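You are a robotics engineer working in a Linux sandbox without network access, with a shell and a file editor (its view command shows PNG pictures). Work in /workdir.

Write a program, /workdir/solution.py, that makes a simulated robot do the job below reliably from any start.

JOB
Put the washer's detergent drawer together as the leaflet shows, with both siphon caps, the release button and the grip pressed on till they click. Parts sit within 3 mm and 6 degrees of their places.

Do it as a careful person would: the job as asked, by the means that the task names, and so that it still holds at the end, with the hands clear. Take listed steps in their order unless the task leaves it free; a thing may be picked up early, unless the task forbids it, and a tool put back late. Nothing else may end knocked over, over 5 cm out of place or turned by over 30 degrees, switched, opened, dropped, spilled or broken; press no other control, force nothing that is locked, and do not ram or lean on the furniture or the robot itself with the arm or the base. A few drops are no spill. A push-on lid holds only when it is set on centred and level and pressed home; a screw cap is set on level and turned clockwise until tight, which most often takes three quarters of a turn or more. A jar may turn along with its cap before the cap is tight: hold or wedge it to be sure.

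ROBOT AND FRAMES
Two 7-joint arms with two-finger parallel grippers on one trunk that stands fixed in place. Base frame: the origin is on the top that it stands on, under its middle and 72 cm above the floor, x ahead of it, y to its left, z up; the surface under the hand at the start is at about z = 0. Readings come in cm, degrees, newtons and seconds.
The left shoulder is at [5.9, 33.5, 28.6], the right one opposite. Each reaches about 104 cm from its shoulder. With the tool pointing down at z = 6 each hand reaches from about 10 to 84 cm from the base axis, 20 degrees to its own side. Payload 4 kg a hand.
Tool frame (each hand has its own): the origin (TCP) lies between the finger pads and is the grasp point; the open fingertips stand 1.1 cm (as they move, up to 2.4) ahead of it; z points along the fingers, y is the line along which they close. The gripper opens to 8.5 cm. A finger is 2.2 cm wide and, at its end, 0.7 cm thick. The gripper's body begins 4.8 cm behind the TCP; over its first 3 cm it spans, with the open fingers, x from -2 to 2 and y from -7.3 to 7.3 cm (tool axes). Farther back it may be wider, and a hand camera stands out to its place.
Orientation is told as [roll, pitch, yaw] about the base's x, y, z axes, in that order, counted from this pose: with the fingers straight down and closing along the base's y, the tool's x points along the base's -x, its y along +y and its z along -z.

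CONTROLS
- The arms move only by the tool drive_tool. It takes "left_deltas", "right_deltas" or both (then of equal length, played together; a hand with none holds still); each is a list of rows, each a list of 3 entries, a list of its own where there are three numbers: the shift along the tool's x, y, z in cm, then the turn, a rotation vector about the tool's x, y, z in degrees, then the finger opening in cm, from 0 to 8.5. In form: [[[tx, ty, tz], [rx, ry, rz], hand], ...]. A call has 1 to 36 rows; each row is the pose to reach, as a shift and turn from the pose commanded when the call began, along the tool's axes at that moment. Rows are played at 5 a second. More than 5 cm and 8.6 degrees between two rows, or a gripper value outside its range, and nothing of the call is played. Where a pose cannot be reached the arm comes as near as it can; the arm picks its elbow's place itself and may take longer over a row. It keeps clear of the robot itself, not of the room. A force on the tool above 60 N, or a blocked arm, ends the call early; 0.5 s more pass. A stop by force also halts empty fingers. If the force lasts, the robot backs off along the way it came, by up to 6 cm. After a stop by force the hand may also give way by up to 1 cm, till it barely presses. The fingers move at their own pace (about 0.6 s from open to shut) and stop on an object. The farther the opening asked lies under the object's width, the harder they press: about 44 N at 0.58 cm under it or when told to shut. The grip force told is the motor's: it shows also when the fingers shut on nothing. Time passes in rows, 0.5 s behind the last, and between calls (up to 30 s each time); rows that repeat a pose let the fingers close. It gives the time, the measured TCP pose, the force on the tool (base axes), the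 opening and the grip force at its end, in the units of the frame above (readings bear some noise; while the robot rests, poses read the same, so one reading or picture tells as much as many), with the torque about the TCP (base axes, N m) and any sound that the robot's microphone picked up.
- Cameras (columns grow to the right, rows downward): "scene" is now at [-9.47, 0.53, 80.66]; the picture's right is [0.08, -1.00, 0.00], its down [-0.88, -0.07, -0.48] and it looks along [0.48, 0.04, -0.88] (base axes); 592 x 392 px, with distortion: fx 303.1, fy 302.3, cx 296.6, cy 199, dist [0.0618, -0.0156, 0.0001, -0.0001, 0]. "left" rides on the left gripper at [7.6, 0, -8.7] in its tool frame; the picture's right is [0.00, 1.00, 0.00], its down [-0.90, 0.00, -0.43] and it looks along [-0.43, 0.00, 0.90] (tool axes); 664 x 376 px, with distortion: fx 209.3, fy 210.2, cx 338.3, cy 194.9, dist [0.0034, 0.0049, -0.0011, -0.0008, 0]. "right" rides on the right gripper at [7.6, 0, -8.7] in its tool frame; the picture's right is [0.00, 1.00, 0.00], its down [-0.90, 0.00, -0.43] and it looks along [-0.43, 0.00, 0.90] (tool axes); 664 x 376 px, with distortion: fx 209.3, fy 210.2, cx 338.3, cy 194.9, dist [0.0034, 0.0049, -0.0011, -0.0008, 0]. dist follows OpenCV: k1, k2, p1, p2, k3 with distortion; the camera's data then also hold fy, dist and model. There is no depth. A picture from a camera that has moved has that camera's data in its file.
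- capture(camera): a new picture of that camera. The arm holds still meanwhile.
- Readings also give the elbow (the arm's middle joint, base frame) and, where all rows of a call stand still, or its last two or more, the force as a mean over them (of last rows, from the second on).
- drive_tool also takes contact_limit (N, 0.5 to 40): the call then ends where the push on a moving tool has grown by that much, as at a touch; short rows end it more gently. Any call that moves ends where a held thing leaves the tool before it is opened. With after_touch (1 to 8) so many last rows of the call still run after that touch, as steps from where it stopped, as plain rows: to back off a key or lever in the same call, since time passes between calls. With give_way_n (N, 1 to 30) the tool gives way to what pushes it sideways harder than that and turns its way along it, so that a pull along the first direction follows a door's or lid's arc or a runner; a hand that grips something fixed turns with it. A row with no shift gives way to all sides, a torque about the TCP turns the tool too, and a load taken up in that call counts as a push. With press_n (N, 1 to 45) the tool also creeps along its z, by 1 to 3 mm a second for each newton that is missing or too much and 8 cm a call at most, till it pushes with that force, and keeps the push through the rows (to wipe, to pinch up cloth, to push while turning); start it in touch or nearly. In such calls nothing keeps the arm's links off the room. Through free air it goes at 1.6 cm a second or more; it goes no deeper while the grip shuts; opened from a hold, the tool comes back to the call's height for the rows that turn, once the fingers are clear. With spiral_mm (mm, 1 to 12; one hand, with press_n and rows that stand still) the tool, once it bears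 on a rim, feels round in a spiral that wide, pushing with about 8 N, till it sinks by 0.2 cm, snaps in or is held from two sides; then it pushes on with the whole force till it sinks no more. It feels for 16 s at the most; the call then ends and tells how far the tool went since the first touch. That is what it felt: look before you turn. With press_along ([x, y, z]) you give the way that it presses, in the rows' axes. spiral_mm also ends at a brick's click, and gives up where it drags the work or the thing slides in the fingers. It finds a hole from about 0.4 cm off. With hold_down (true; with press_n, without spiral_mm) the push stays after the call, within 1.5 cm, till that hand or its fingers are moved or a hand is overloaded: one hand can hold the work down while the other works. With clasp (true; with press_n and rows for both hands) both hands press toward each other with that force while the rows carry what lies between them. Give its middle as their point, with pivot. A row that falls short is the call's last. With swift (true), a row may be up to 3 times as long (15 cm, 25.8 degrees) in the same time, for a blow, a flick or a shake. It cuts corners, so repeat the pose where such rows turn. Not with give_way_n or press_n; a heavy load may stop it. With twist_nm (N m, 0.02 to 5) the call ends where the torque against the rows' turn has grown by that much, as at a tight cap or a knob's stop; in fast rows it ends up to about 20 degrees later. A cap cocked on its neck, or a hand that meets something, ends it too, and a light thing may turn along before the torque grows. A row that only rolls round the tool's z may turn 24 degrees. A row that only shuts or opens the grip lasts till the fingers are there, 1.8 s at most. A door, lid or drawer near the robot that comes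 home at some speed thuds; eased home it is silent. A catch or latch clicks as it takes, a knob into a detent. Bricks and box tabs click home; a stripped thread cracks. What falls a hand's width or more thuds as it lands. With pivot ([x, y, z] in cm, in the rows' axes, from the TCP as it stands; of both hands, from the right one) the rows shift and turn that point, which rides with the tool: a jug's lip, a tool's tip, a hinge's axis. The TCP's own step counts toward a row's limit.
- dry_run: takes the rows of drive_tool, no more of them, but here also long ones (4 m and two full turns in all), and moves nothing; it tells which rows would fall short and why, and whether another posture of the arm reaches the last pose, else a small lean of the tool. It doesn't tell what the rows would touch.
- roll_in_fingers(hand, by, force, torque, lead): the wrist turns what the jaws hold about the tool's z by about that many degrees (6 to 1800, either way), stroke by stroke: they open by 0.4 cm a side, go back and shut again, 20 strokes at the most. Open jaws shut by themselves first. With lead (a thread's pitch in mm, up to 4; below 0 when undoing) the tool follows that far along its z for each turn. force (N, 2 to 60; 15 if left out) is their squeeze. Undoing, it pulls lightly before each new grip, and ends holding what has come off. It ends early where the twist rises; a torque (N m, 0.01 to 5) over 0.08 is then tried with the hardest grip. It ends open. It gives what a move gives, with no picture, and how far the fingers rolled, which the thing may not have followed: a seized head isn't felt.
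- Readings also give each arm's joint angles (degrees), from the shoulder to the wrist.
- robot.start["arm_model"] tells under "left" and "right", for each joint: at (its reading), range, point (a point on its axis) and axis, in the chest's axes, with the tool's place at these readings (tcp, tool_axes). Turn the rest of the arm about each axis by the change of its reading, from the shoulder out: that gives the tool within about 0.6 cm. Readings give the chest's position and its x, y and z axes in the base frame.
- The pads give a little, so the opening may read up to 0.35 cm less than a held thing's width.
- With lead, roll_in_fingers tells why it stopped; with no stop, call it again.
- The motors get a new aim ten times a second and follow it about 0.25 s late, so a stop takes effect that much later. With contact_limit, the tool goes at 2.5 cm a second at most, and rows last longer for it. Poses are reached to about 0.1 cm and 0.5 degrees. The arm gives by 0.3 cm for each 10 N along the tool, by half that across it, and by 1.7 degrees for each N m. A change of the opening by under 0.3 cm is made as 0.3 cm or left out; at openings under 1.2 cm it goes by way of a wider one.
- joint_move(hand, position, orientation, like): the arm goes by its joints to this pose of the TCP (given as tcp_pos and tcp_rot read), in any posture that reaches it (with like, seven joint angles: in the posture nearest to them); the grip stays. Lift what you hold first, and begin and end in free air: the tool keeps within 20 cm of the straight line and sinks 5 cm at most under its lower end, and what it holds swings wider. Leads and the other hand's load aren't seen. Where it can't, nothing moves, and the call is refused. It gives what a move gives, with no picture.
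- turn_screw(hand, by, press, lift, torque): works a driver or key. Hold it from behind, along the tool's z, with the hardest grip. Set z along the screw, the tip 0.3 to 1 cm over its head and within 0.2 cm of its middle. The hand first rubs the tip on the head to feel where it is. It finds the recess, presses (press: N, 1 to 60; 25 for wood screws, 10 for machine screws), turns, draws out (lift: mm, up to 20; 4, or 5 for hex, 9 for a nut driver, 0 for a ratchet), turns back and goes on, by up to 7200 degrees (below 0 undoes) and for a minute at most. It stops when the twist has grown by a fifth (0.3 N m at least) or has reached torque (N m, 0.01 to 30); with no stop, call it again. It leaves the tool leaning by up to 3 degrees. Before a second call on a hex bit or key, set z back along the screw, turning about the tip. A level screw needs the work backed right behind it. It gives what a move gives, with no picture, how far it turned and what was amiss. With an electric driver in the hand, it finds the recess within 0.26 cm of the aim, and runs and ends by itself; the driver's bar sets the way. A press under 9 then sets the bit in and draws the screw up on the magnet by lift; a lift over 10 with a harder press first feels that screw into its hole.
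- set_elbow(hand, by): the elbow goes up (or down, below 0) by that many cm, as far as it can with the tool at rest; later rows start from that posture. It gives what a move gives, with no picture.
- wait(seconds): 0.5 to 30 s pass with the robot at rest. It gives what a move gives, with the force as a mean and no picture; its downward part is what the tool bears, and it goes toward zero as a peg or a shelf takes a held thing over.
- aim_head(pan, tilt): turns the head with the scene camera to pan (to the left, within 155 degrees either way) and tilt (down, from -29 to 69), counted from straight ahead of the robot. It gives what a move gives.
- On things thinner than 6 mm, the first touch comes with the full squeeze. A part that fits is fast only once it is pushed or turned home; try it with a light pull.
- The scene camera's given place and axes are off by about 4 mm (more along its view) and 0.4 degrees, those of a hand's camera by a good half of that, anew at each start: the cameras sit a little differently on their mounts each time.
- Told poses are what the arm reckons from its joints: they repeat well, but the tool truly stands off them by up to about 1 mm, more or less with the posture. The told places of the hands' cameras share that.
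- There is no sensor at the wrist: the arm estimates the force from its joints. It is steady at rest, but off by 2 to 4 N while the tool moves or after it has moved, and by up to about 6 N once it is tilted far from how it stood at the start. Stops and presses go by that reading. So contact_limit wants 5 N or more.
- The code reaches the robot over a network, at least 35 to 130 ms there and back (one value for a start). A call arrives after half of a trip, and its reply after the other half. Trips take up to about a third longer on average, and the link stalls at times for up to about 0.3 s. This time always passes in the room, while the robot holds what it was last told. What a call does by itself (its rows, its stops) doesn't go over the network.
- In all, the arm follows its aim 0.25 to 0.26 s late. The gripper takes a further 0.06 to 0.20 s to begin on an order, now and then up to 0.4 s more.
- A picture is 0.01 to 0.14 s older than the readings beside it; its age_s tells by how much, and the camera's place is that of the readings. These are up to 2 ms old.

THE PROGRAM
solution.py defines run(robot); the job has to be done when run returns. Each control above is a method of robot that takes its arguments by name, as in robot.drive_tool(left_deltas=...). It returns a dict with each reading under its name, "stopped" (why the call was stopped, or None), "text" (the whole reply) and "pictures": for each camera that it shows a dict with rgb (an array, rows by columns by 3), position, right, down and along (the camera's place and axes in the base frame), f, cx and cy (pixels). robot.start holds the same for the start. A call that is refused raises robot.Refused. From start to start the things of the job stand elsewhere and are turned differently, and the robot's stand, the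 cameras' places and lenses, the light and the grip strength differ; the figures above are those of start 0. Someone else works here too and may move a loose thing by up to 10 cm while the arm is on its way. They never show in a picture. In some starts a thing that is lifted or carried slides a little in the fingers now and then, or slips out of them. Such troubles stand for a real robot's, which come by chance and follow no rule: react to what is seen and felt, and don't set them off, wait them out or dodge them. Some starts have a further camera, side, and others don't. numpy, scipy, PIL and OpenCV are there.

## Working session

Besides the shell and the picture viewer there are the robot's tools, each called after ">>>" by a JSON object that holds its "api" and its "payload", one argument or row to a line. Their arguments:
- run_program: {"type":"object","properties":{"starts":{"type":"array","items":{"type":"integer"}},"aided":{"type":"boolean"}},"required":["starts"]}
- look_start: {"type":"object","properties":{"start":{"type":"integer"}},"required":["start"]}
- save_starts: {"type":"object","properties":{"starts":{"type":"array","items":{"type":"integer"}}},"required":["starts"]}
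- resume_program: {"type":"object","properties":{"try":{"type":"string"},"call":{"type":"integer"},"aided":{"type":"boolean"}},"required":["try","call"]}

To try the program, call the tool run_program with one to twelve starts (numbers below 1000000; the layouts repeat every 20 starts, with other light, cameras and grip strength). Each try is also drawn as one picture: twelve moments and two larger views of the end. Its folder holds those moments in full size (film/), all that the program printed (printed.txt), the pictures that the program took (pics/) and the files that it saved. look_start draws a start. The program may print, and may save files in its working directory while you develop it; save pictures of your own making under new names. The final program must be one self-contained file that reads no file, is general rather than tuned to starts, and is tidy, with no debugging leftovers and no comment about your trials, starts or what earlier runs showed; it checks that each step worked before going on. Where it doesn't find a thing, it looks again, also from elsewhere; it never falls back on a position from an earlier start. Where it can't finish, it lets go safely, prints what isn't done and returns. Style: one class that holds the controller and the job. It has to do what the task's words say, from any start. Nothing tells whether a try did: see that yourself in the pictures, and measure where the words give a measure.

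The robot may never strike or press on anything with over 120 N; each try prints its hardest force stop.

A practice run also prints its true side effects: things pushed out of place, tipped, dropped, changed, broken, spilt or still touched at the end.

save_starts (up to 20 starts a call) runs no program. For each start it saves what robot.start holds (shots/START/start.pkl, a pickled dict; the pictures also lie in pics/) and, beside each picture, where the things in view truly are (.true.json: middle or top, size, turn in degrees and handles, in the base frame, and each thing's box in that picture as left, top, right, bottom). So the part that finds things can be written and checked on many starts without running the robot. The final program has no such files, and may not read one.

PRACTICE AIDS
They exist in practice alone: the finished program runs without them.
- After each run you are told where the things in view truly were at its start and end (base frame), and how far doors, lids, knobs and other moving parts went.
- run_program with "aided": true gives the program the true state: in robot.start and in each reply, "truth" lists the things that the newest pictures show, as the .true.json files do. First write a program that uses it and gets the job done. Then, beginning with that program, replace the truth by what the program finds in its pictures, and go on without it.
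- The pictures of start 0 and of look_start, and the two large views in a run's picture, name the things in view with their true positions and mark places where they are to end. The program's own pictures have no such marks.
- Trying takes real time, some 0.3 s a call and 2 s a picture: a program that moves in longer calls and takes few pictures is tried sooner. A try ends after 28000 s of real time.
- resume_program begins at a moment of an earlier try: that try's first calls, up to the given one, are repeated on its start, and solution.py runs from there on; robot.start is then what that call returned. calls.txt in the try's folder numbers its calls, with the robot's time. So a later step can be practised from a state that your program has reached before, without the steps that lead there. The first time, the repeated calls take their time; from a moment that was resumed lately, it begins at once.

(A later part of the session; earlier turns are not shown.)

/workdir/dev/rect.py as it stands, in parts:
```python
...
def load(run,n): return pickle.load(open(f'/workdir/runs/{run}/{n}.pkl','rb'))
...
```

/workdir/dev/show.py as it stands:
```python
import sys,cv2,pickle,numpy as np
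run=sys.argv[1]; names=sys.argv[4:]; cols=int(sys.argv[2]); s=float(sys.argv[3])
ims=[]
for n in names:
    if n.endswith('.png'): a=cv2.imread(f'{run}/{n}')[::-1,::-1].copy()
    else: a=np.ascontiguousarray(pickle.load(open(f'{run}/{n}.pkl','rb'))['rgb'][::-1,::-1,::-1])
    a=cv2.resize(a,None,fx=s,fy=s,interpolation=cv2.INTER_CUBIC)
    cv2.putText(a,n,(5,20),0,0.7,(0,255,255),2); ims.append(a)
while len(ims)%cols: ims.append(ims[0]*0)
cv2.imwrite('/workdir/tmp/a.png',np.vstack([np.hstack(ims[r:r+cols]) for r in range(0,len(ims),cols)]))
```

View /workdir/tmp/room.png

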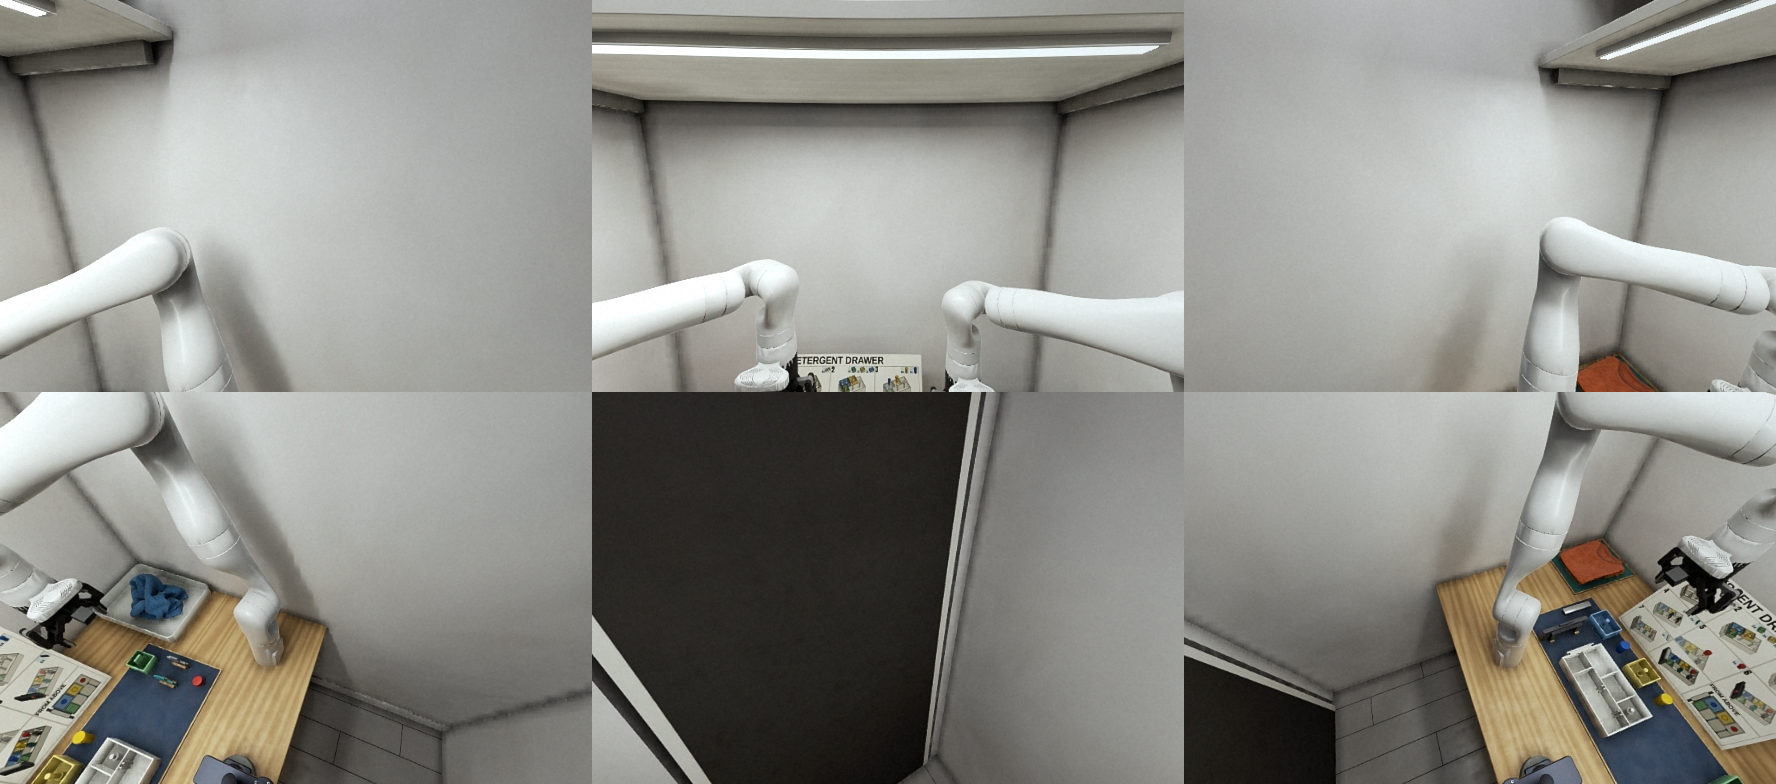

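View /workdir/tmp/a.png

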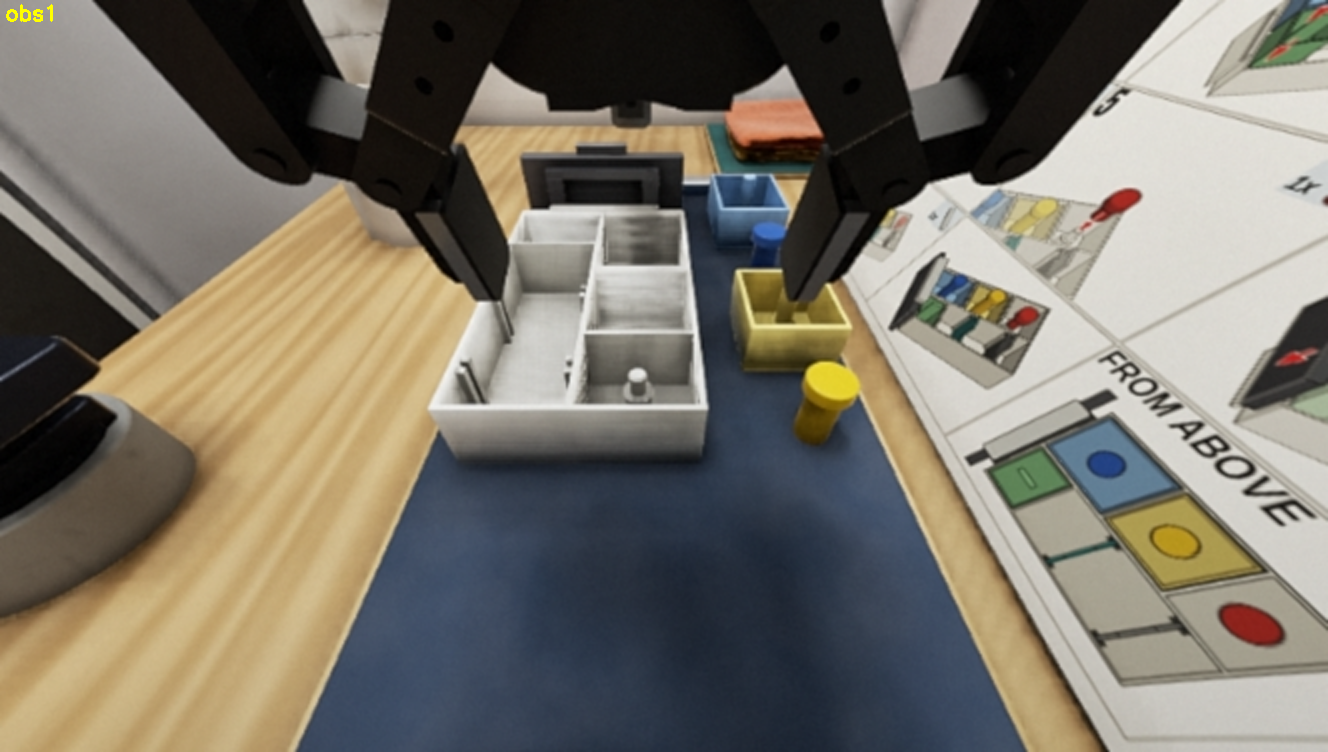

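View /workdir/start0/pics/000_scene.png

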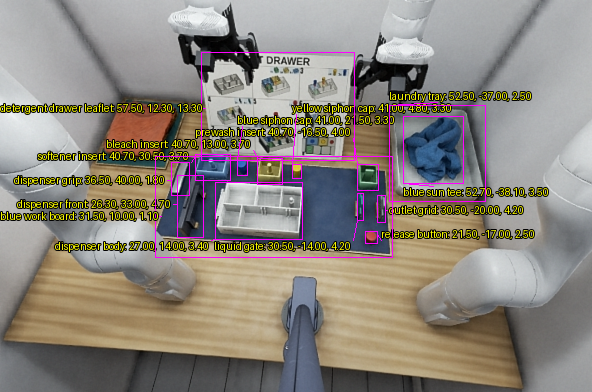

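```bash
cd /workdir && df -h . | tail -1; ls runs/007_start25/pics runs/004_start7/pics | head -40; cat runs/007_start25/pics/*right.json | head -60; cat runs/007_start25/calls.txt | head -12; python3 - <<'E'
import pickle
s=pickle.load(open('shots/3/start.pkl','rb'))
print(s.keys()); print({k:(v if k!='rgb' else v.shape) for k,v in s['pictures']['scene'].items()})
import glob
for i in range(20):
    s=pickle.load(open(f'shots/{i}/start.pkl','rb')); print(i,list(s['pictures']),s['left_tcp_pos'],s['right_tcp_pos'],s['left_joint angles'][6],s['right_joint angles'][6],s['pictures']['scene']['position'].round(0),round(s['pictures']['scene']['f']),s['pictures']['scene']['rgb'].shape,round(s['pictures']['left']['f']),s['pictures']['left']['rgb'].shape)
E
cat shots/3/pics/*scene.true.json | head -c 1500
```

```text
/dev/vda        252G  1.6G   80G   2% /
runs/004_start7/pics:
000_left.json
000_left.png
000_right.json
000_right.png
000_scene.json
000_scene.png
006_left.json
006_left.png
008_left.json
008_left.png
014_left.json
014_left.png
016_left.json
016_left.png
020_left.json
020_left.png
026_left.json
026_left.png
028_left.json
028_left.png
034_left.json
034_left.png
036_left.json
036_left.png
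040_left.json
040_left.png
048_right.json
048_right.png
050_right.json
050_right.png
056_right.json
056_right.png
058_right.json
058_right.png
062_right.json
062_right.png
070_left.json
070_left.png
072_left.json
{"position": [35.39, -16.57, 34.9], "right": [-0.0021, 1.0, -0.0006], "down": [0.9021, 0.0021, 0.4315], "along": [0.4316, 0.0003, -0.9021], "f": 209.3, "cx": 338.3, "cy": 194.9, "fy": 210.2, "dist": [0.0034, 0.0049, -0.0011, -0.0008, 0], "model": "radial", "age_s": 0.05}{"position": [31.05, -10.02, 21.46], "right": [-1.0, -0.0015, 0.0001], "down": [-0.0011, 0.7031, 0.7111], "along": [-0.0011, 0.7111, -0.7031], "f": 209.3, "cx": 338.3, "cy": 194.9, "fy": 210.2, "dist": [0.0034, 0.0049, -0.0011, -0.0008, 0], "model": "radial", "age_s": 0.033}1 1.8 s aim_head
2 1.8 s capture
3 3.7 s aim_head
4 3.8 s capture
5 5.6 s aim_head
6 5.7 s capture
7 8.3 s aim_head
8 8.4 s capture
9 12.0 s aim_head
10 12.1 s capture
11 14.0 s aim_head
12 14.1 s capture
dict_keys(['stopped', 'text', 'time_s', 'left_tcp_pos', 'left_tcp_rot', 'left_force', 'left_moment', 'left_width', 'left_grip_force', 'left_joint angles', 'left_elbow', 'right_tcp_pos', 'right_tcp_rot', 'right_force', 'right_moment', 'right_width', 'right_grip_force', 'right_joint angles', 'right_elbow', 'chest position', 'chest axes', 'head pan, tilt', 'pictures', 'arm_model'])
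{'position': array([-9.29,  0.92, 80.88]), 'right': array([ 0.1373, -0.9905,  0.    ]), 'down': array([-0.854 , -0.1184, -0.5066]), 'along': array([ 0.5018,  0.0696, -0.8622]), 'f': 216.9, 'cx': 296.6, 'cy': 199.0, 'fy': 216.2, 'dist': array([ 0.0618, -0.0156,  0.0001, -0.0001,  0.    ]), 'model': 'radial', 'age_s': 0.029, 'rgb': (392, 592, 3)}
0 ['scene', 'right', 'left'] [41.59, 19.62, 36.27] [43.89, -13.77, 31.55] 151.4 142.0 [-9.  1. 81.] 303 (392, 592, 3) 209 (376, 664, 3)
1 ['scene', 'right', 'left'] [42.69, 17.06, 34.33] [43.05, -16.21, 28.15] 150.5 141.1 [-9.  2. 81.] 236 (392, 592, 3) 209 (376, 664, 3)
2 ['scene', 'right', 'left'] [48.61, 24.38, 28.25] [42.75, -16.77, 35.32] 135.6 143.8 [-11.   2.  80.] 258 (392, 592, 3) 209 (376, 664, 3)
3 ['scene', 'right', 'left'] [39.43, 23.72, 35.07] [44.2, -12.52, 34.27] 124.0 142.1 [-9.  1. 81.] 217 (392, 592, 3) 209 (376, 664, 3)
4 ['scene', 'right', 'left'] [51.61, 27.09, 29.17] [44.55, -11.42, 29.92] 138.3 138.8 [-10.   2.  80.] 283 (392, 592, 3) 209 (376, 664, 3)
5 ['scene', 'right', 'left'] [41.83, 19.11, 35.15] [43.39, -15.18, 35.51] 154.2 143.5 [-11.   1.  80.] 302 (392, 592, 3) 209 (376, 664, 3)
6 ['scene', 'right', 'left'] [41.73, 19.3, 31.99] [42.43, -17.68, 30.29] 152.3 144.2 [-9.  2. 82.] 235 (392, 592, 3) 209 (376, 664, 3)
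7 ['scene', 'right', 'left'] [42.38, 17.93, 32.66] [43.84, -14.0, 29.76] 151.1 140.9 [-9. -0. 81.] 289 (392, 592, 3) 209 (376, 664, 3)
8 ['scene', 'right', 'left'] [47.91, 25.59, 27.12] [41.94, -18.84, 32.9] 161.5 141.5 [-11.   2.  80.] 261 (392, 592, 3) 209 (376, 664, 3)
9 ['scene', 'right', 'left'] [53.34, 27.04, 26.59] [44.69, -10.81, 31.96] 139.4 139.2 [-9. -1. 81.] 291 (392, 592, 3) 209 (376, 664, 3)
10 ['scene', 'right', 'left'] [39.93, 22.74, 29.83] [44.45, -11.87, 27.66] 159.0 138.3 [-10.   0.  81.] 234 (392, 592, 3) 209 (376, 664, 3)
11 ['scene', 'right', 'left'] [38.91, 24.56, 30.4] [43.91, -13.67, 32.15] 147.6 140.9 [-10.   1.  80.] 283 (392, 592, 3) 209 (376, 664, 3)
12 ['scene', 'right', 'left'] [49.42, 29.36, 27.65] [44.09, -13.35, 34.18] 145.0 143.4 [-10.   2.  81.] 225 (392, 592, 3) 209 (376, 664, 3)
13 ['scene', 'right', 'left'] [49.25, 22.9, 31.42] [43.68, -14.4, 25.82] 138.7 140.0 [-9.  2. 82.] 278 (392, 592, 3) 209 (376, 664, 3)
14 ['scene', 'right', 'left'] [46.9, 27.43, 36.73] [43.99, -13.53, 26.16] 151.2 138.9 [-10.   1.  81.] 265 (392, 592, 3) 209 (376, 664, 3)
15 ['scene', 'right', 'left'] [41.47, 19.71, 32.18] [42.7, -17.01, 31.89] 153.3 143.9 [-10.   1.  80.] 280 (392, 592, 3) 209 (376, 664, 3)
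16 ['scene', 'right', 'left'] [41.77, 19.21, 28.22] [36.06, -10.69, 34.9] 146.6 140.2 [-10.   1.  81.] 276 (392, 592, 3) 209 (376, 664, 3)
17 ['scene', 'right', 'left'] [42.3, 17.99, 28.02] [44.19, -12.68, 30.09] 149.3 138.7 [-10.   1.  81.] 243 (392, 592, 3) 209 (376, 664, 3)
18 ['scene', 'right', 'left'] [52.3, 27.32, 27.84] [49.82, -21.77, 30.39] 154.2 140.4 [-10.   1.  81.] 225 (392, 592, 3) 209 (376, 664, 3)
19 ['scene', 'right', 'left'] [39.62, 23.37, 30.1] [42.14, -18.43, 36.74] 121.9 145.8 [-9.  0. 81.] 305 (392, 592, 3) 209 (376, 664, 3)
{"time_s": 0.0, "things": [{"name": "softener insert", "centre": [40.7, 30.5, 3.7], "size": [8.4, 6.4, 5.6], "yaw": -90.0, "tilt": 0, "foot_top_z": [0.9, 6.5], "box": [231, 174, 256, 193]}, {"name": "bleach insert", "centre": [40.7, 13.0, 3.7], "size": [6.7, 6.4, 5.6], "yaw": -90.0, "tilt": 0, "foot_top_z": [0.9, 6.5], "box": [275, 179, 293, 198]}, {"name": "prewash insert", "centre": [40.7, -16.5, 4.0], "size": [5.1, 6.4, 6.2], "yaw": -90.0, "tilt": 0, "foot_top_z": [0.9, 7.1], "box": [348, 186, 363, 206]}, {"name": "liquid gate", "centre": [30.5, -14.0, 4.2], "size": [0.4, 6.4, 6.6], "yaw": -90.0, "tilt": 0, "foot_top_z": [0.9, 7.5], "box": [347, 208, 351, 227]}, {"name": "outlet grid", "centre": [30.5, -20.0, 4.2], "size": [0.4, 6.4, 6.6], "yaw": -90.0, "tilt": 0, "foot_top_z": [0.9, 7.5], "box": [363, 209, 368, 229]}, {"name": "dispenser front", "centre": [26.3, 33.0, 4.7], "size": [2.4, 16.4, 7.6], "yaw": -90.0, "tilt": 0, "foot_top_z": [0.9, 8.5], "box": [216, 189, 236, 234]}, {"name": "blue siphon cap", "centre": [41.0, 21.5, 3.3], "size": [2.8, 2.8, 4.7], "yaw": -90.0, "tilt": 0, "foot_top_z": [0.9, 5.6], "box": [261, 180, 268, 190]}, {"name": "yellow siphon cap", "centre": [41.0, 4.8, 3.3], "size": [2.8, 2.8, 4.7], "yaw":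 -90.0, "tilt": 0, "foot_top_z": [0.9, 5.6], "box": [301, 184, 308, 195]}, {"name": "release button", "centre": [21.5, -17.0, 2.5], "size": [2.8, 2.8, 3.2], "yaw": -90.0, "tilt": 0, "foot_top_z": [0.9, 4.1], "box": [353, 236, 361, 245]}, {"name": "di
```

```bash
cd /workdir && python3 dev/show.py runs/004_start7 3 0.9 softener_over "yellow siphon_over" prewash_over gate_over grid_over button_over front_over grip_over grip_done
```

```text
(no output)
```

View /workdir/tmp/a.png

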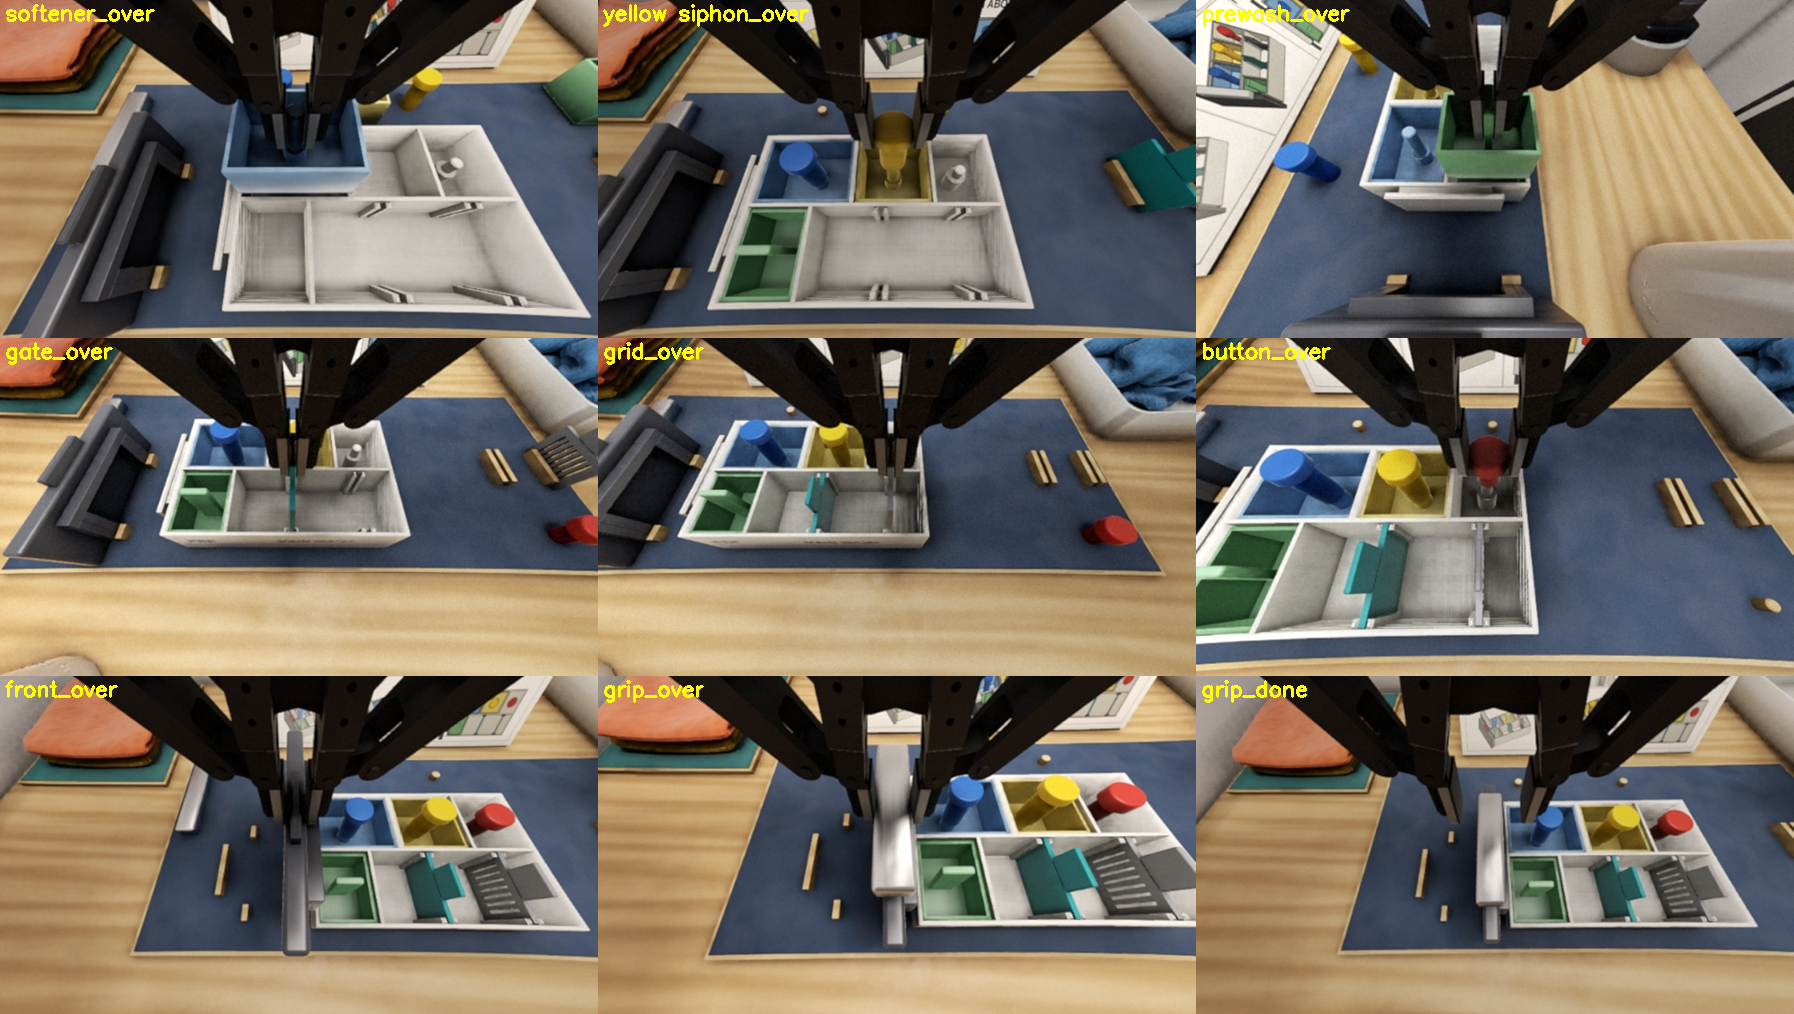

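```bash
cd /workdir && python3 - <<'E'
import pickle,cv2,numpy as np
s=pickle.load(open('shots/3/start.pkl','rb'))
m=s['arm_model']['left']
print(m.keys() if isinstance(m,dict) else type(m)); print(str(m)[:1500])
ims=[]
for i in range(20):
    p=pickle.load(open(f'shots/{i}/start.pkl','rb'))['pictures']['scene']
    X,Y=np.meshgrid(np.arange(75,-25,-.4),np.arange(90,-90,-.4),indexing='ij')
    q=(np.stack([X,Y,0*X],-1)-p['position'])@np.array([p['right'],p['down'],p['along']]).T
    x,y=q[...,0]/q[...,2],q[...,1]/q[...,2]; r=x*x+y*y; g=1+p['dist'][0]*r+p['dist'][1]*r*r
    a=cv2.remap(p['rgb'][...,::-1].copy(),(p['f']*x*g+p['cx']).astype('f4'),(p['fy']*y*g+p['cy']).astype('f4'),cv2.INTER_LINEAR)
    for yy in(68,-49): cv2.line(a,(int((90-yy)/.4),0),(int((90-yy)/.4),250),(0,0,255),1)
    cv2.putText(a,str(i),(5,20),0,.7,(0,255,255),2); ims.append(a)
cv2.imwrite('tmp/a.png',np.vstack([np.hstack(ims[r:r+4]) for r in range(0,20,4)]))
E
```

```text
dict_keys(['at', 'range', 'point', 'axis', 'slides', 'tcp', 'tool_axes'])
{'at': [-43.01, 34.81, -99.61, 91.84, 34.43, 93.94, 123.99], 'range': [[-175.0, 175.0], [-126.0, 126.0], [-175.0, 175.0], [2.0, 145.0], [-175.0, 175.0], [-117.0, 117.0], [-175.0, 175.0]], 'point': [[6.0, 33.0, -12.83], [5.63, 33.39, 0.0], [13.98, 42.05, 17.28], [22.31, 49.97, 34.91], [33.5, 32.47, 36.71], [39.41, 23.7, 37.44], [39.41, 23.7, 20.69]], 'axis': [[0.0, 0.0, -1.0], [-0.6822, 0.7312, 0.0], [0.4174, 0.3894, 0.8211], [0.7059, 0.4301, -0.5628], [0.5586, -0.8265, 0.0689], [0.8285, 0.56, 0.0015], [0.0013, 0.0007, -1.0]], 'slides': [False, False, False, False, False, False, False], 'tcp': [39.43, 23.71, 6.49], 'tool_axes': [[-1.0, -0.0013, -0.0013], [-0.0013, 1.0, 0.0007], [0.0013, 0.0007, -1.0]]}
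```

View /workdir/tmp/a.png

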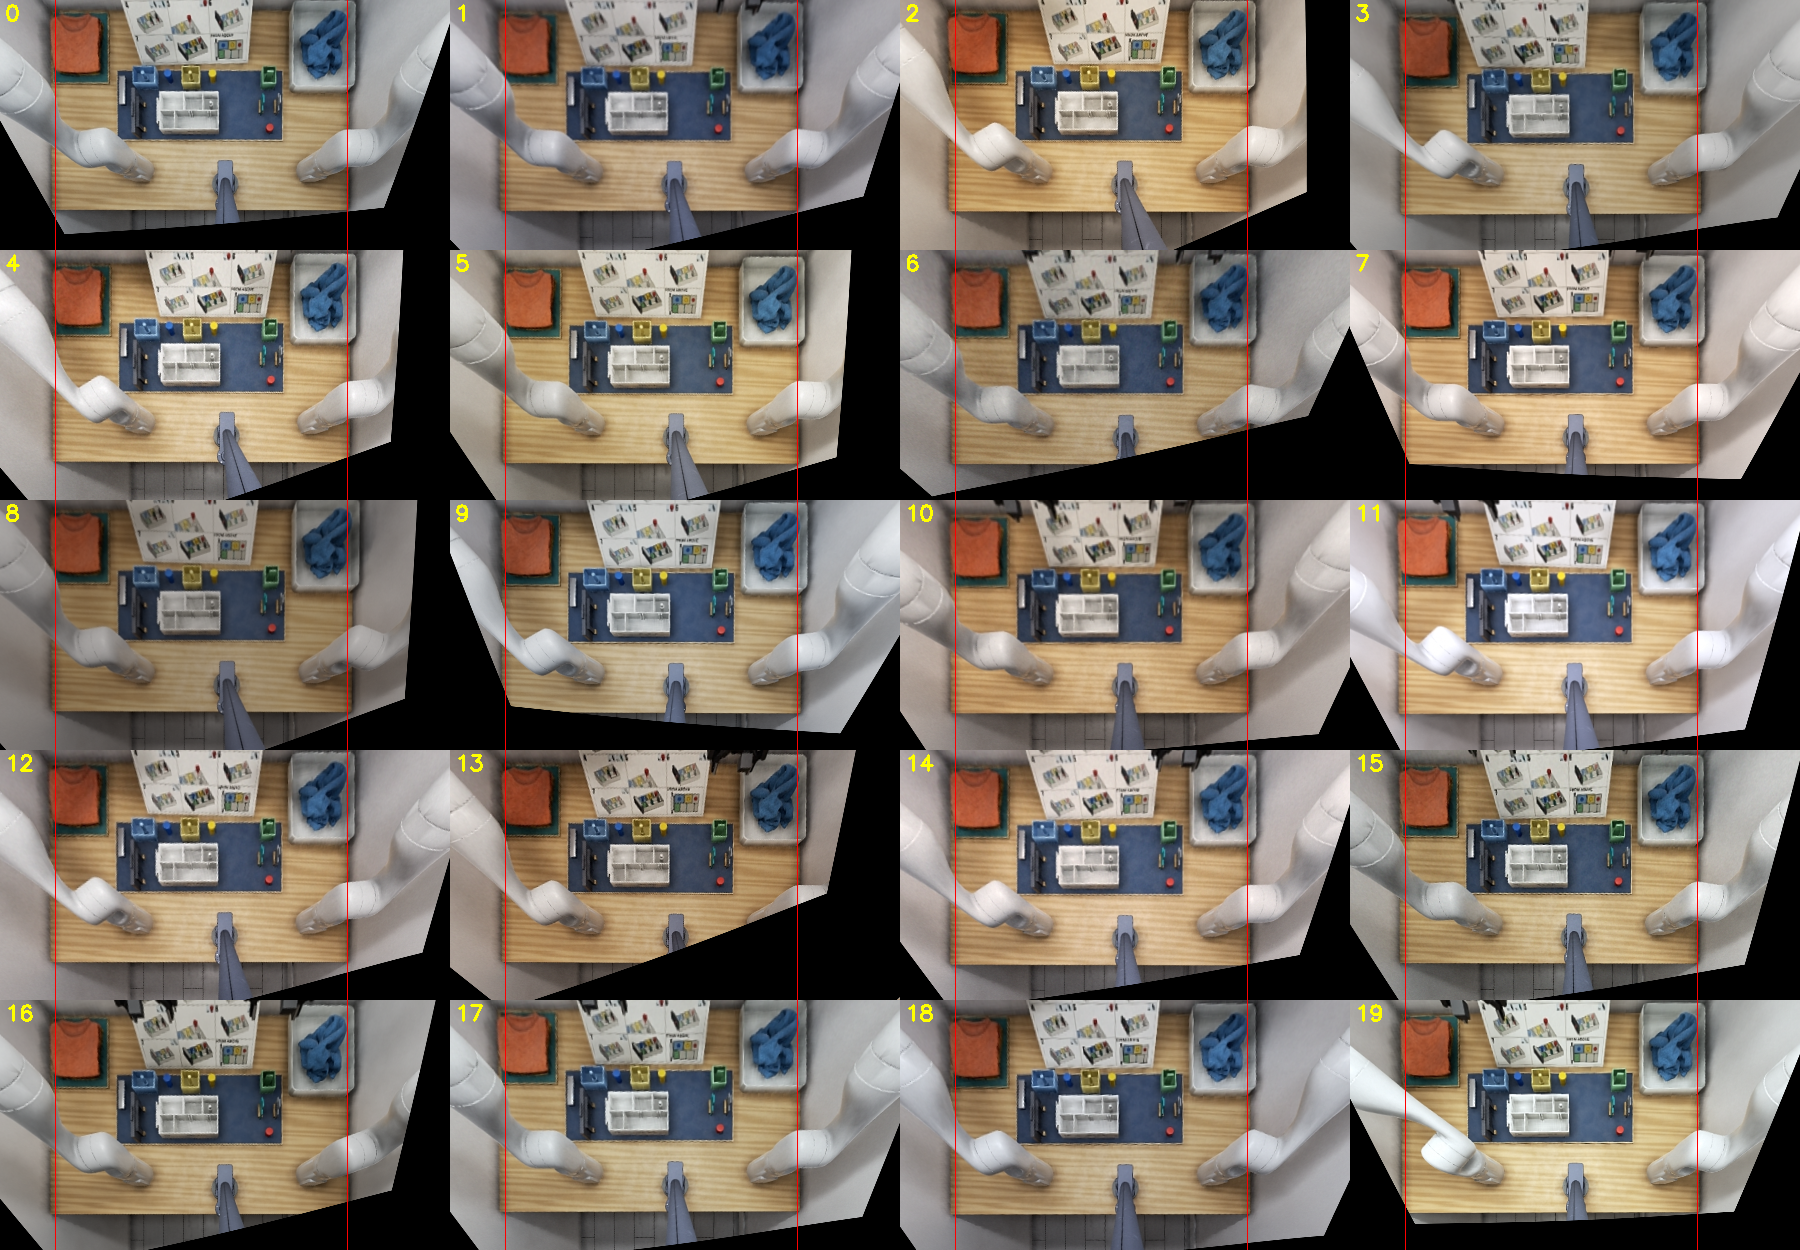

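```bash
cd /workdir && cat > dev/e6.py <<'E'
import numpy as np, cv2, pickle
from scipy.spatial.transform import Rotation as Rot
DOWN = np.diag([-1.0, 1.0, -1.0, 1.0])
def frame(x=0, y=0, z=0, roll=0, pitch=0, yaw=0):
    T = np.eye(4); T[:3, :3] = Rot.from_euler('xyz', [roll, pitch, yaw], degrees=True).as_matrix(); T[:3, 3] = x, y, z
    return T
inv = np.linalg.inv
def tip(w): return -3.24 + np.sqrt(5.7 ** 2 - (w / 2 - .55) ** 2)
def wrap(a): return (a + 180) % 360 - 180
SIDE = dict(left=1, right=-1)
CAM = np.array([[0, -.9026, -.4305, 7.56], [1, 0, 0, 0], [0, -.4305, .9026, -8.6], [0, 0, 0, 1]])
PARTS = [
 ('softener', 5.6, (0, 2.8, 0), 1.2, 2.8, (3.425, 6.425, .4), 5.0, 0),
 ('bleach', 5.6, (0, 2.8, 0), 1.2, 2.8, (3.425, -1.575, .4), 5.0, 0),
 ('prewash', 6.2, (0, 3.4, 90), .6, 2.2, (-3.425, 8.075, .4), 5.0, 0),
 ('blue siphon', 4.7, (0, 2.9, 0), 2.8, 4.2, (3.425, 6.425, 2.4), 6.0, 1),
 ('yellow siphon', 4.7, (0, 2.9, 0), 2.8, 4.2, (3.425, -1.575, 2.4), 6.0, 1),
 ('gate', 6.6, (0, 4.2, 0), .4, 2.0, (-3.425, -.5, .4), 5.0, 0),
 ('grid', 6.6, (0, 4.2, 0), .4, 2.0, (-3.425, -7.5, .4), 5.0, 0),
 ('button', 3.2, (0, 1.4, 0), 2.8, 3.6, (3.425, -8, 3.0), 4.3, 1),
 ('front', 7.6, (.5, 5.75, 0), 1.4, 3.0, (0, 12.27, .2), 5.0, 0),
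 ('dispenser grip', 1.7, (0, .25, 0), 2.4, 4.0, (0, 12.77, 6.8), 7.8, 1)]
PICS = True
class J:
    def __init__(s, robot):
        s.robot = robot; s.state = robot.start; s.open = dict(left=8.5, right=8.5); s.known = {}; s.log = []; s.held = None; s.seen = {}
        s.note(robot.start)
    def note(s, r):
        tr = r['truth']['things'] if isinstance(r['truth'], dict) else r['truth']
        for t in tr:
            n = t['name']; s.known[n] = dict(t, at=r['time_s'])
            if 'yaw' not in t or 'tee' in n: continue
            c = np.array(t['centre'], float); key = n; yaw = t['yaw']; tilt = t.get('tilt', 0)
            if s.held and s.held in n:
                T = s.pose('left'); c = (inv(T) @ [*c, 1])[:3]; key = n + 'H'; yaw = 0
            v = np.r_[c, yaw, tilt]
            if key in s.seen and (np.abs(v - s.seen[key]) > [.25, .25, .25, 2.5, 2.5]).any():
                print('  ##', r['time_s'], key, s.seen[key].round(1), '->', v.round(1), 'w', r['left_width'], 'tcp', r['left_tcp_pos'])
            s.seen[key] = v
            if key != n: s.seen.pop(n, None)
    def truth(s, name):
        return [t for n, t in s.known.items() if name in n][0]
    def pose(s, h): return frame(*s.state[h + '_tcp_pos'], *s.state[h + '_tcp_rot']) @ DOWN
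    def drive(s, h, T=None, w=None, step=4.5, hold=0, **kw):
        D = np.eye(4) if T is None else inv(s.pose(h)) @ T
        s.open[h] = s.open[h] if w is None else w
        d, rv = D[:3, 3], Rot.from_matrix(D[:3, :3]).as_rotvec(degrees=True)
        n = int(max(1, np.ceil(np.linalg.norm(d) / step), np.ceil(np.linalg.norm(rv) / 8)))
        rows = [[list(d * k / n), list(rv * k / n), s.open[h]] for k in range(1, n + 1)]
        r = s.state = s.robot.drive_tool(**{h + '_deltas': rows + rows[-1:] * hold}, **kw)
        s.note(r)
        if r['stopped'] and 'changed by as much' not in r['stopped']: print('  !!', r['time_s'], h, r['stopped'], r[h + '_tcp_pos'], r[h + '_elbow'])
        elif T is not None and not r['stopped'] and np.linalg.norm(s.pose(h)[:3, 3] - T[:3, 3]) > .4: print('  short', r['time_s'], h, T[:3, 3].round(1), r[h + '_tcp_pos'], r[h + '_joint angles'])
        if r.get('heard'): print('   heard', r['time_s'], r['heard'])
        s.ext = np.maximum(getattr(s, 'ext', 0), [r['left_elbow'][1], -r['right_elbow'][1], r['left_joint angles'][3], abs(r['left_joint angles'][6]), abs(r['right_joint angles'][6])])
        return r
    def reach(s, h, T): return T[:3, 3] - 31 * T[:3, 2] - [6, 33.5 * SIDE[h], 28.6]
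    def twist(s, h, T):
        a = s.reach(h, T)
        return wrap(np.degrees(np.arctan2(-T[0, 1], T[1, 1]) - np.arctan2(a[1], a[0])) - 180)
    def go(s, h, T, w=None):
        turn = s.twist(h, T) + SIDE[h] * s.state[h + '_joint angles'][6]
        if abs(turn) > 120:
            P = s.pose(h); M = frame(yaw=turn / 2) @ P; M[:3, 3] = (P[:3, 3] + T[:3, 3]) / 2
            s.drive(h, M, w)
        s.drive(h, T, w)
    def settle(s, h, T):
        out = []
        for i in range(3):
            D = T @ inv(s.pose(h)); e = T[:3, 3] - s.pose(h)[:3, 3]; a = np.degrees(Rot.from_matrix(D[:3, :3]).magnitude())
            out.append('%.2f/%.2f' % (np.linalg.norm(e), a))
            if np.linalg.norm(e) < .025 and a < .15: break
            s.drive(h, T, hold=1)
        return out
    def snap(s, h, tag):
        if not PICS: return
        r = s.robot.capture(camera=h); p = dict(r['pictures'][h])
        p['png'] = cv2.imencode('.png', p.pop('rgb'))[1]
        s.log.append(dict(tag=tag, cam=h, pic=p, poses={k: s.pose(k) for k in SIDE}, widths={k: s.state[k + '_width'] for k in SIDE}, truth=dict(s.known), time=s.state['time_s']))
    def view(s, target, dist, yaw, elev):
        T = frame(*target, 0, elev - 64.5, yaw) @ DOWN
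        T[:3, 3] -= (T @ CAM)[:3, 2] * dist + T[:3, :3] @ CAM[:3, 3]
        return T
    def elbow(s, h):
        s.state = s.robot.set_elbow(hand=h, by=10)
    def strain(s, T):
        return (max(0, abs(s.twist('left', T)) - 60) / 60) ** 2 + (max(0, 28 - np.linalg.norm(s.reach('left', T))) / 1.5) ** 2
def up(T, z): return frame(z=z) @ T
def at(T, z): return up(T, z - T[2, 3])
def run(robot):
    s = J(robot)
    try: job(s)
    finally:
        print('extremes', s.ext)
        if PICS: pickle.dump(s.log, open('log.pkl', 'wb'))
def job(s):
    L, R = 'left', 'right'
    for h in SIDE: s.elbow(h)
    PARK = frame(32, -34, 28, yaw=180) @ DOWN
    s.go(R, frame(33, -14, 28) @ DOWN)
    s.go(R, frame(33, -26, 24, yaw=180) @ DOWN); s.snap(R, 'survey')
    s.go(R, PARK)
    s.go(L, frame(33, 20, 28) @ DOWN)
    for y in (34, 12, -10):
        s.go(L, frame(33, y, 24, yaw=180) @ DOWN); s.snap(L, 'survey')
    s.snap('scene', 'survey')
    B = frame(*(np.array(s.truth('dispenser body')['centre'][:2]) - [0, .5]), .9)
    for yaw in (90, 180, 260):
        s.go(L, s.view(B[:3, 3] + [0, 0, 4], 23, yaw, 64.5)); s.snap(L, 'calib')
    for name, H, (gy, gz, gyaw), w, pre, seat, entry, click in PARTS:
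        P = frame(*s.truth(name)['centre'][:2], .9); S = B @ frame(*seat)
        G = min((frame(0, gy, gz + tip(w) + .2 * (lean != 0), 0, lean, gyaw + k) @ DOWN for k in (0, 180) for lean in (0, -15, 15)),
                key=lambda G: s.strain(P @ G) + s.strain(S @ G) + 10 * (1 + G[2, 2]))
        s.go(L, at(P @ G, 19), 8.5); s.snap(L, name + ':far')
        P = frame(*s.truth(name)['centre'][:2], .9)
        s.drive(L, up(P @ G, H - gz + .8)); s.snap(L, name + ':near')
        P = frame(*s.truth(name)['centre'][:2], .9)
        s.drive(L, w=pre, hold=1)
        s.settle(L, up(P @ G, H - gz + .8))
        s.drive(L, P @ G, step=.5, contact_limit=8)
        s.drive(L, w=0, hold=3); wid = s.state['left_width']
        G = inv(P) @ s.pose(L)
        s.held = name; s.drive(L)
        s.drive(L, up(P @ G, 2), step=1)
        s.drive(L, up(P @ G, 8.7), step=3)
        s.drive(L, at(S, 9.6) @ G)
        B = frame(*(np.array(s.truth('dispenser body')['centre'][:2]) - [0, .5]), .9) if name not in ('front', 'dispenser grip') else B
        S = B @ frame(*seat)
        hover = up(S, entry - seat[2] + 1.3)
        s.drive(L, hover @ G, step=2)
        s.go(R, s.view(hover[:3, 3] + [0, 0, 1], 26, 90, 30))
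        s.snap(L, name + ':hover'); s.snap(R, name + ':hover')
        t = s.truth(name); off = np.array(t['centre']) - (s.pose(L) @ inv(G) @ [0, 0, H / 2, 1])[:3]
        off = off * (np.abs(off) > .16)
        G = frame(*-off) @ G
        hover = up(hover, -.9)
        s.drive(L, hover @ G, step=2); st = s.settle(L, hover @ G)
        s.snap(L, name + ':aim'); s.snap(R, name + ':aim')
        s.drive(L, up(hover, -1) @ G, step=.5, contact_limit=7)
        e1 = (s.pose(L) - S @ G)[:2, 3]
        if not s.state['stopped']: s.drive(L, up(S, -.5) @ G, step=.5, contact_limit=7)
        miss = (s.pose(L) - S @ G)[:3, 3]
        tries = 0
        for dx, dy in [(.1, 0), (-.1, 0), (0, .1), (0, -.1), (.1, .1), (-.1, -.1), (.1, -.1), (-.1, .1), (.2, 0), (-.2, 0), (0, .2), (0, -.2)]:
            if miss[2] < .7: break
            tries += 1
            s.drive(L, up(s.pose(L), .5)); s.settle(L, frame(dx, dy) @ hover @ G)
            s.drive(L, frame(dx, dy) @ up(S, -.5) @ G, step=.5, contact_limit=7); miss = (s.pose(L) - S @ G)[:3, 3]
        if click and miss[2] < .7:
            s.drive(L, hold=12, press_n=30, press_along=list(-s.pose(L)[2, :3]))
        s.held = None
        s.drive(L, w=pre - .3, hold=2)
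        s.drive(L, up(S @ G, H - gz + 2), step=2.5)
        s.drive(L, w=8.5, hold=1)
        s.snap(L, name + ':done'); s.snap(R, name + ':done')
        s.drive(L, at(s.pose(L), 19))
        s.go(R, PARK)
        t = s.truth(name)
        print(name, s.state['time_s'], 'yaw/lean', s.state['left_tcp_rot'][2:0:-1], 'w', wid, 'off', off.round(2), st, 'e1', e1.round(2), 'miss', miss.round(2), 'tries', tries, t['centre'], t['yaw'], t['tilt'])
E
cp dev/e6.py solution.py
```

```text
(no output)
```

>>> {"api": "run_program", "payload": {
  "starts": [26],
  "aided": true
}}

```text
start 26: the program ran to its end; ended at 437 s after 365 calls; force stops 0; side effects: none; picture: runs/008_start26/film.png
truly, at the start (base frame, cm): softener insert middle [40.7, 30.5, 3.7], turned -90.0 degrees; bleach insert middle [40.7, 13.0, 3.7], turned -90.0 degrees; prewash insert middle [40.7, -16.5, 4.0], turned -90.0 degrees; liquid gate middle [30.5, -14.0, 4.2], turned -90.0 degrees; outlet grid middle [30.5, -20.0, 4.2], turned -90.0 degrees; dispenser front middle [26.3, 33.0, 4.7], turned -90.0 degrees; blue siphon cap middle [41.0, 21.5, 3.3], turned -90.0 degrees; yellow siphon cap middle [41.0, 4.8, 3.3], turned -90.0 degrees; release button middle [21.5, -17.0, 2.5], turned -90.0 degrees; dispenser grip middle [36.5, 40.0, 1.8], turned -90.0 degrees; detergent drawer leaflet middle [57.4, 11.0, 13.3], turned -90.0 degrees; dispenser body middle [27.0, 14.0, 3.4], turned -90.0 degrees; blue work board middle [31.5, 10.0, 1.1], turned -90.0 degrees; blue sun tee middle [52.7, -38.1, 3.5], its own corners (two of the hem, then the upper outer ends) [[43.5, -35.9, 0.5], [61.7, -34.0, 0.6], [57.6, -37.5, 0.5], [48.8, -39.3, 0.5]], the middle of its top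 edge [59.1, -41.1, 1.5], 19% lying open; laundry tray middle [52.5, -37.0, 2.5], turned -180.0 degrees
truly, at the end (base frame, cm): softener insert middle [30.5, 19.8, 4.1], turned -90.0 degrees; bleach insert middle [30.5, 11.8, 4.1], turned -90.0 degrees; prewash insert middle [23.6, 21.6, 4.4], turned -90.0 degrees; liquid gate middle [23.6, 12.9, 4.6], turned -90.0 degrees; outlet grid middle [23.6, 5.9, 4.6], turned -90.0 degrees; dispenser front middle [27.0, 25.7, 4.9], turned -90.0 degrees; blue siphon cap middle [30.5, 19.8, 5.7], turned -90.0 degrees; yellow siphon cap middle [30.5, 11.8, 5.7], turned -90.0 degrees; release button middle [30.5, 5.4, 5.6], turned -90.0 degrees; dispenser grip middle [27.0, 26.2, 8.6], turned -90.0 degrees; dispenser body middle [27.0, 14.0, 3.4], turned -90.0 degrees; blue work board middle [31.5, 10.0, 1.1], turned -90.0 degrees; blue sun tee middle [52.7, -38.1, 3.5], its own corners (two of the hem, then the upper outer ends) [[43.5, -35.9, 0.5], [61.7, -34.0, 0.6], [57.6, -37.5, 0.5], [48.8, -39.3, 0.5]], the middle of its top edge [59.1, -41.1, 1.5], 19% lying open; laundry tray middle [52.5, -37.0, 2.5], turned -180.0 degrees; detergent drawer leaflet middle [57.4, 11.0, 13.3], turned -90.0 degrees; folded orange tee middle [53.5, 56.6, 4.0], turned -89.0 degrees
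softener 71.8 yaw/lean [-179.6, -0.1] w 1.2 off [-0.  0. -0.] ['0.07/0.14', '0.08/0.10', '0.07/0.10'] e1 [-0.02 -0.01] miss [ 0.07 -0.02  0.  ] tries 0 [30.5, 19.9, 4.1] -90.0 0
bleach 110.5 yaw/lean [179.6, 0.3] w 1.2 off [-0. -0. -0.] ['0.09/0.00', '0.05/0.00', '0.06/0.00'] e1 [-0.06  0.  ] miss [ 0.05  0.01 -0.02] tries 0 [30.4, 11.9, 4.1] -90.0 0
prewash 151.5 yaw/lean [89.7, -15.0] w 0.6 off [ 0.  0. -0.] ['0.11/0.42', '0.12/0.40', '0.03/0.22'] e1 [-0.04  0.02] miss [0.03 0.02 0.02] tries 0 [23.6, 21.6, 4.4] -90.0 0
   heard 184.1 snap
  short 187.3 left [30.4 19.9 12.4] [30.41, 19.95, 11.41] [-4.7, 20.2, -39.4, 132.0, 21.8, 34.0, -51.8]
blue siphon 193.0 yaw/lean [-179.6, -0.4] w 2.76 off [0. 0. 0.] ['0.08/0.49', '0.10/0.22', '0.06/0.20'] e1 [0. 0.] miss [-0.01 -0.04  0.12] tries 0 [30.4, 19.9, 5.7] -90.0 0
   heard 226.1 snap
  short 229.3 left [30.4 11.9 12.4] [30.4, 11.86, 11.29] [11.1, 25.8, -38.8, 123.6, 25.4, 39.3, -66.7]
yellow siphon 235.1 yaw/lean [179.3, -0.6] w 2.76 off [-0. -0.  0.] ['0.05/0.30', '0.06/0.22', '0.05/0.22'] e1 [-0.02 -0.04] miss [0.05 0.01 0.12] tries 0 [30.5, 11.8, 5.7] -90.0 0
gate 273.9 yaw/lean [-179.7, 0.0] w 0.39 off [ 0. -0.  0.] ['0.06/0.00', '0.06/0.00', '0.12/0.10'] e1 [-0.04 -0.02] miss [ 0.    0.01 -0.02] tries 0 [23.6, 12.9, 4.6] -90.0 0
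grid 314.1 yaw/lean [179.8, -0.2] w 0.39 off [0. 0. 0.] ['0.10/0.10', '0.09/0.10', '0.07/0.45'] e1 [0.01 0.06] miss [-0.01 -0.02 -0.03] tries 0 [23.6, 5.9, 4.6] -90.0 0
  short 349.8 left [30.4  5.6 11.5] [30.38, 5.55, 10.39] [18.7, 31.6, -40.1, 117.4, 29.8, 41.1, -77.4]
button 355.6 yaw/lean [179.9, -0.4] w 2.76 off [-0.  0. -0.] ['0.05/0.14', '0.05/0.10', '0.05/0.50'] e1 [ 0.   -0.08] miss [ 0.   -0.    0.12] tries 0 [30.5, 5.4, 5.6] -90.0 0
front 395.4 yaw/lean [-179.8, -14.8] w 1.41 off [-0. -0.  0.] ['0.08/0.16', '0.11/0.32', '0.10/0.45'] e1 [0.01 0.04] miss [ 0.01  0.01 -0.03] tries 0 [27.0, 25.7, 4.9] -90.0 1
   heard 427.7 snap
  short 431.1 left [27.  26.2 14. ] [26.92, 26.18, 13.17] [-23.4, 23.1, -46.3, 128.1, 13.9, 50.2, -32.8]
dispenser grip 436.9 yaw/lean [180.0, -14.9] w 2.4 off [-0. -0.  0.] ['0.07/0.16', '0.05/0.16', '0.06/0.38'] e1 [ 0.   -0.02] miss [0.   0.   0.09] tries 0 [27.0, 26.2, 8.6] -90.0 1
extremes [ 49.    40.49 137.6  153.   139.7 ]
```

```bash
cd /workdir && ls runs | tail -3 && cat > dev/sheet.py <<'E'
import sys,cv2,pickle,numpy as np,re
run,cols,s=sys.argv[1],int(sys.argv[2]),float(sys.argv[3]); pat=sys.argv[4]
ims=[]
for e in pickle.load(open(f'/workdir/runs/{run}/log.pkl','rb')):
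    n=e['tag']+' '+e['cam']
    if not re.search(pat,n): continue
    a=cv2.imdecode(e['pic']['png'],1)[...,::-1]
    a=cv2.resize(a,(664,376)) if e['cam']=='scene' else a[::-1,::-1]
    a=cv2.resize(np.ascontiguousarray(a),None,fx=s,fy=s,interpolation=cv2.INTER_CUBIC if s>1 else cv2.INTER_AREA)
    cv2.putText(a,n,(5,20),0,0.6,(0,255,255),2); ims.append(a)
while len(ims)%cols: ims.append(ims[0]*0)
cv2.imwrite('/workdir/tmp/a.png',np.vstack([np.hstack(ims[r:r+cols]) for r in range(0,len(ims),cols)]))
E
python3 dev/sheet.py 008_start26 3 1 'aim right|survey left'
```

```text
006_start25
007_start25
008_start26
```

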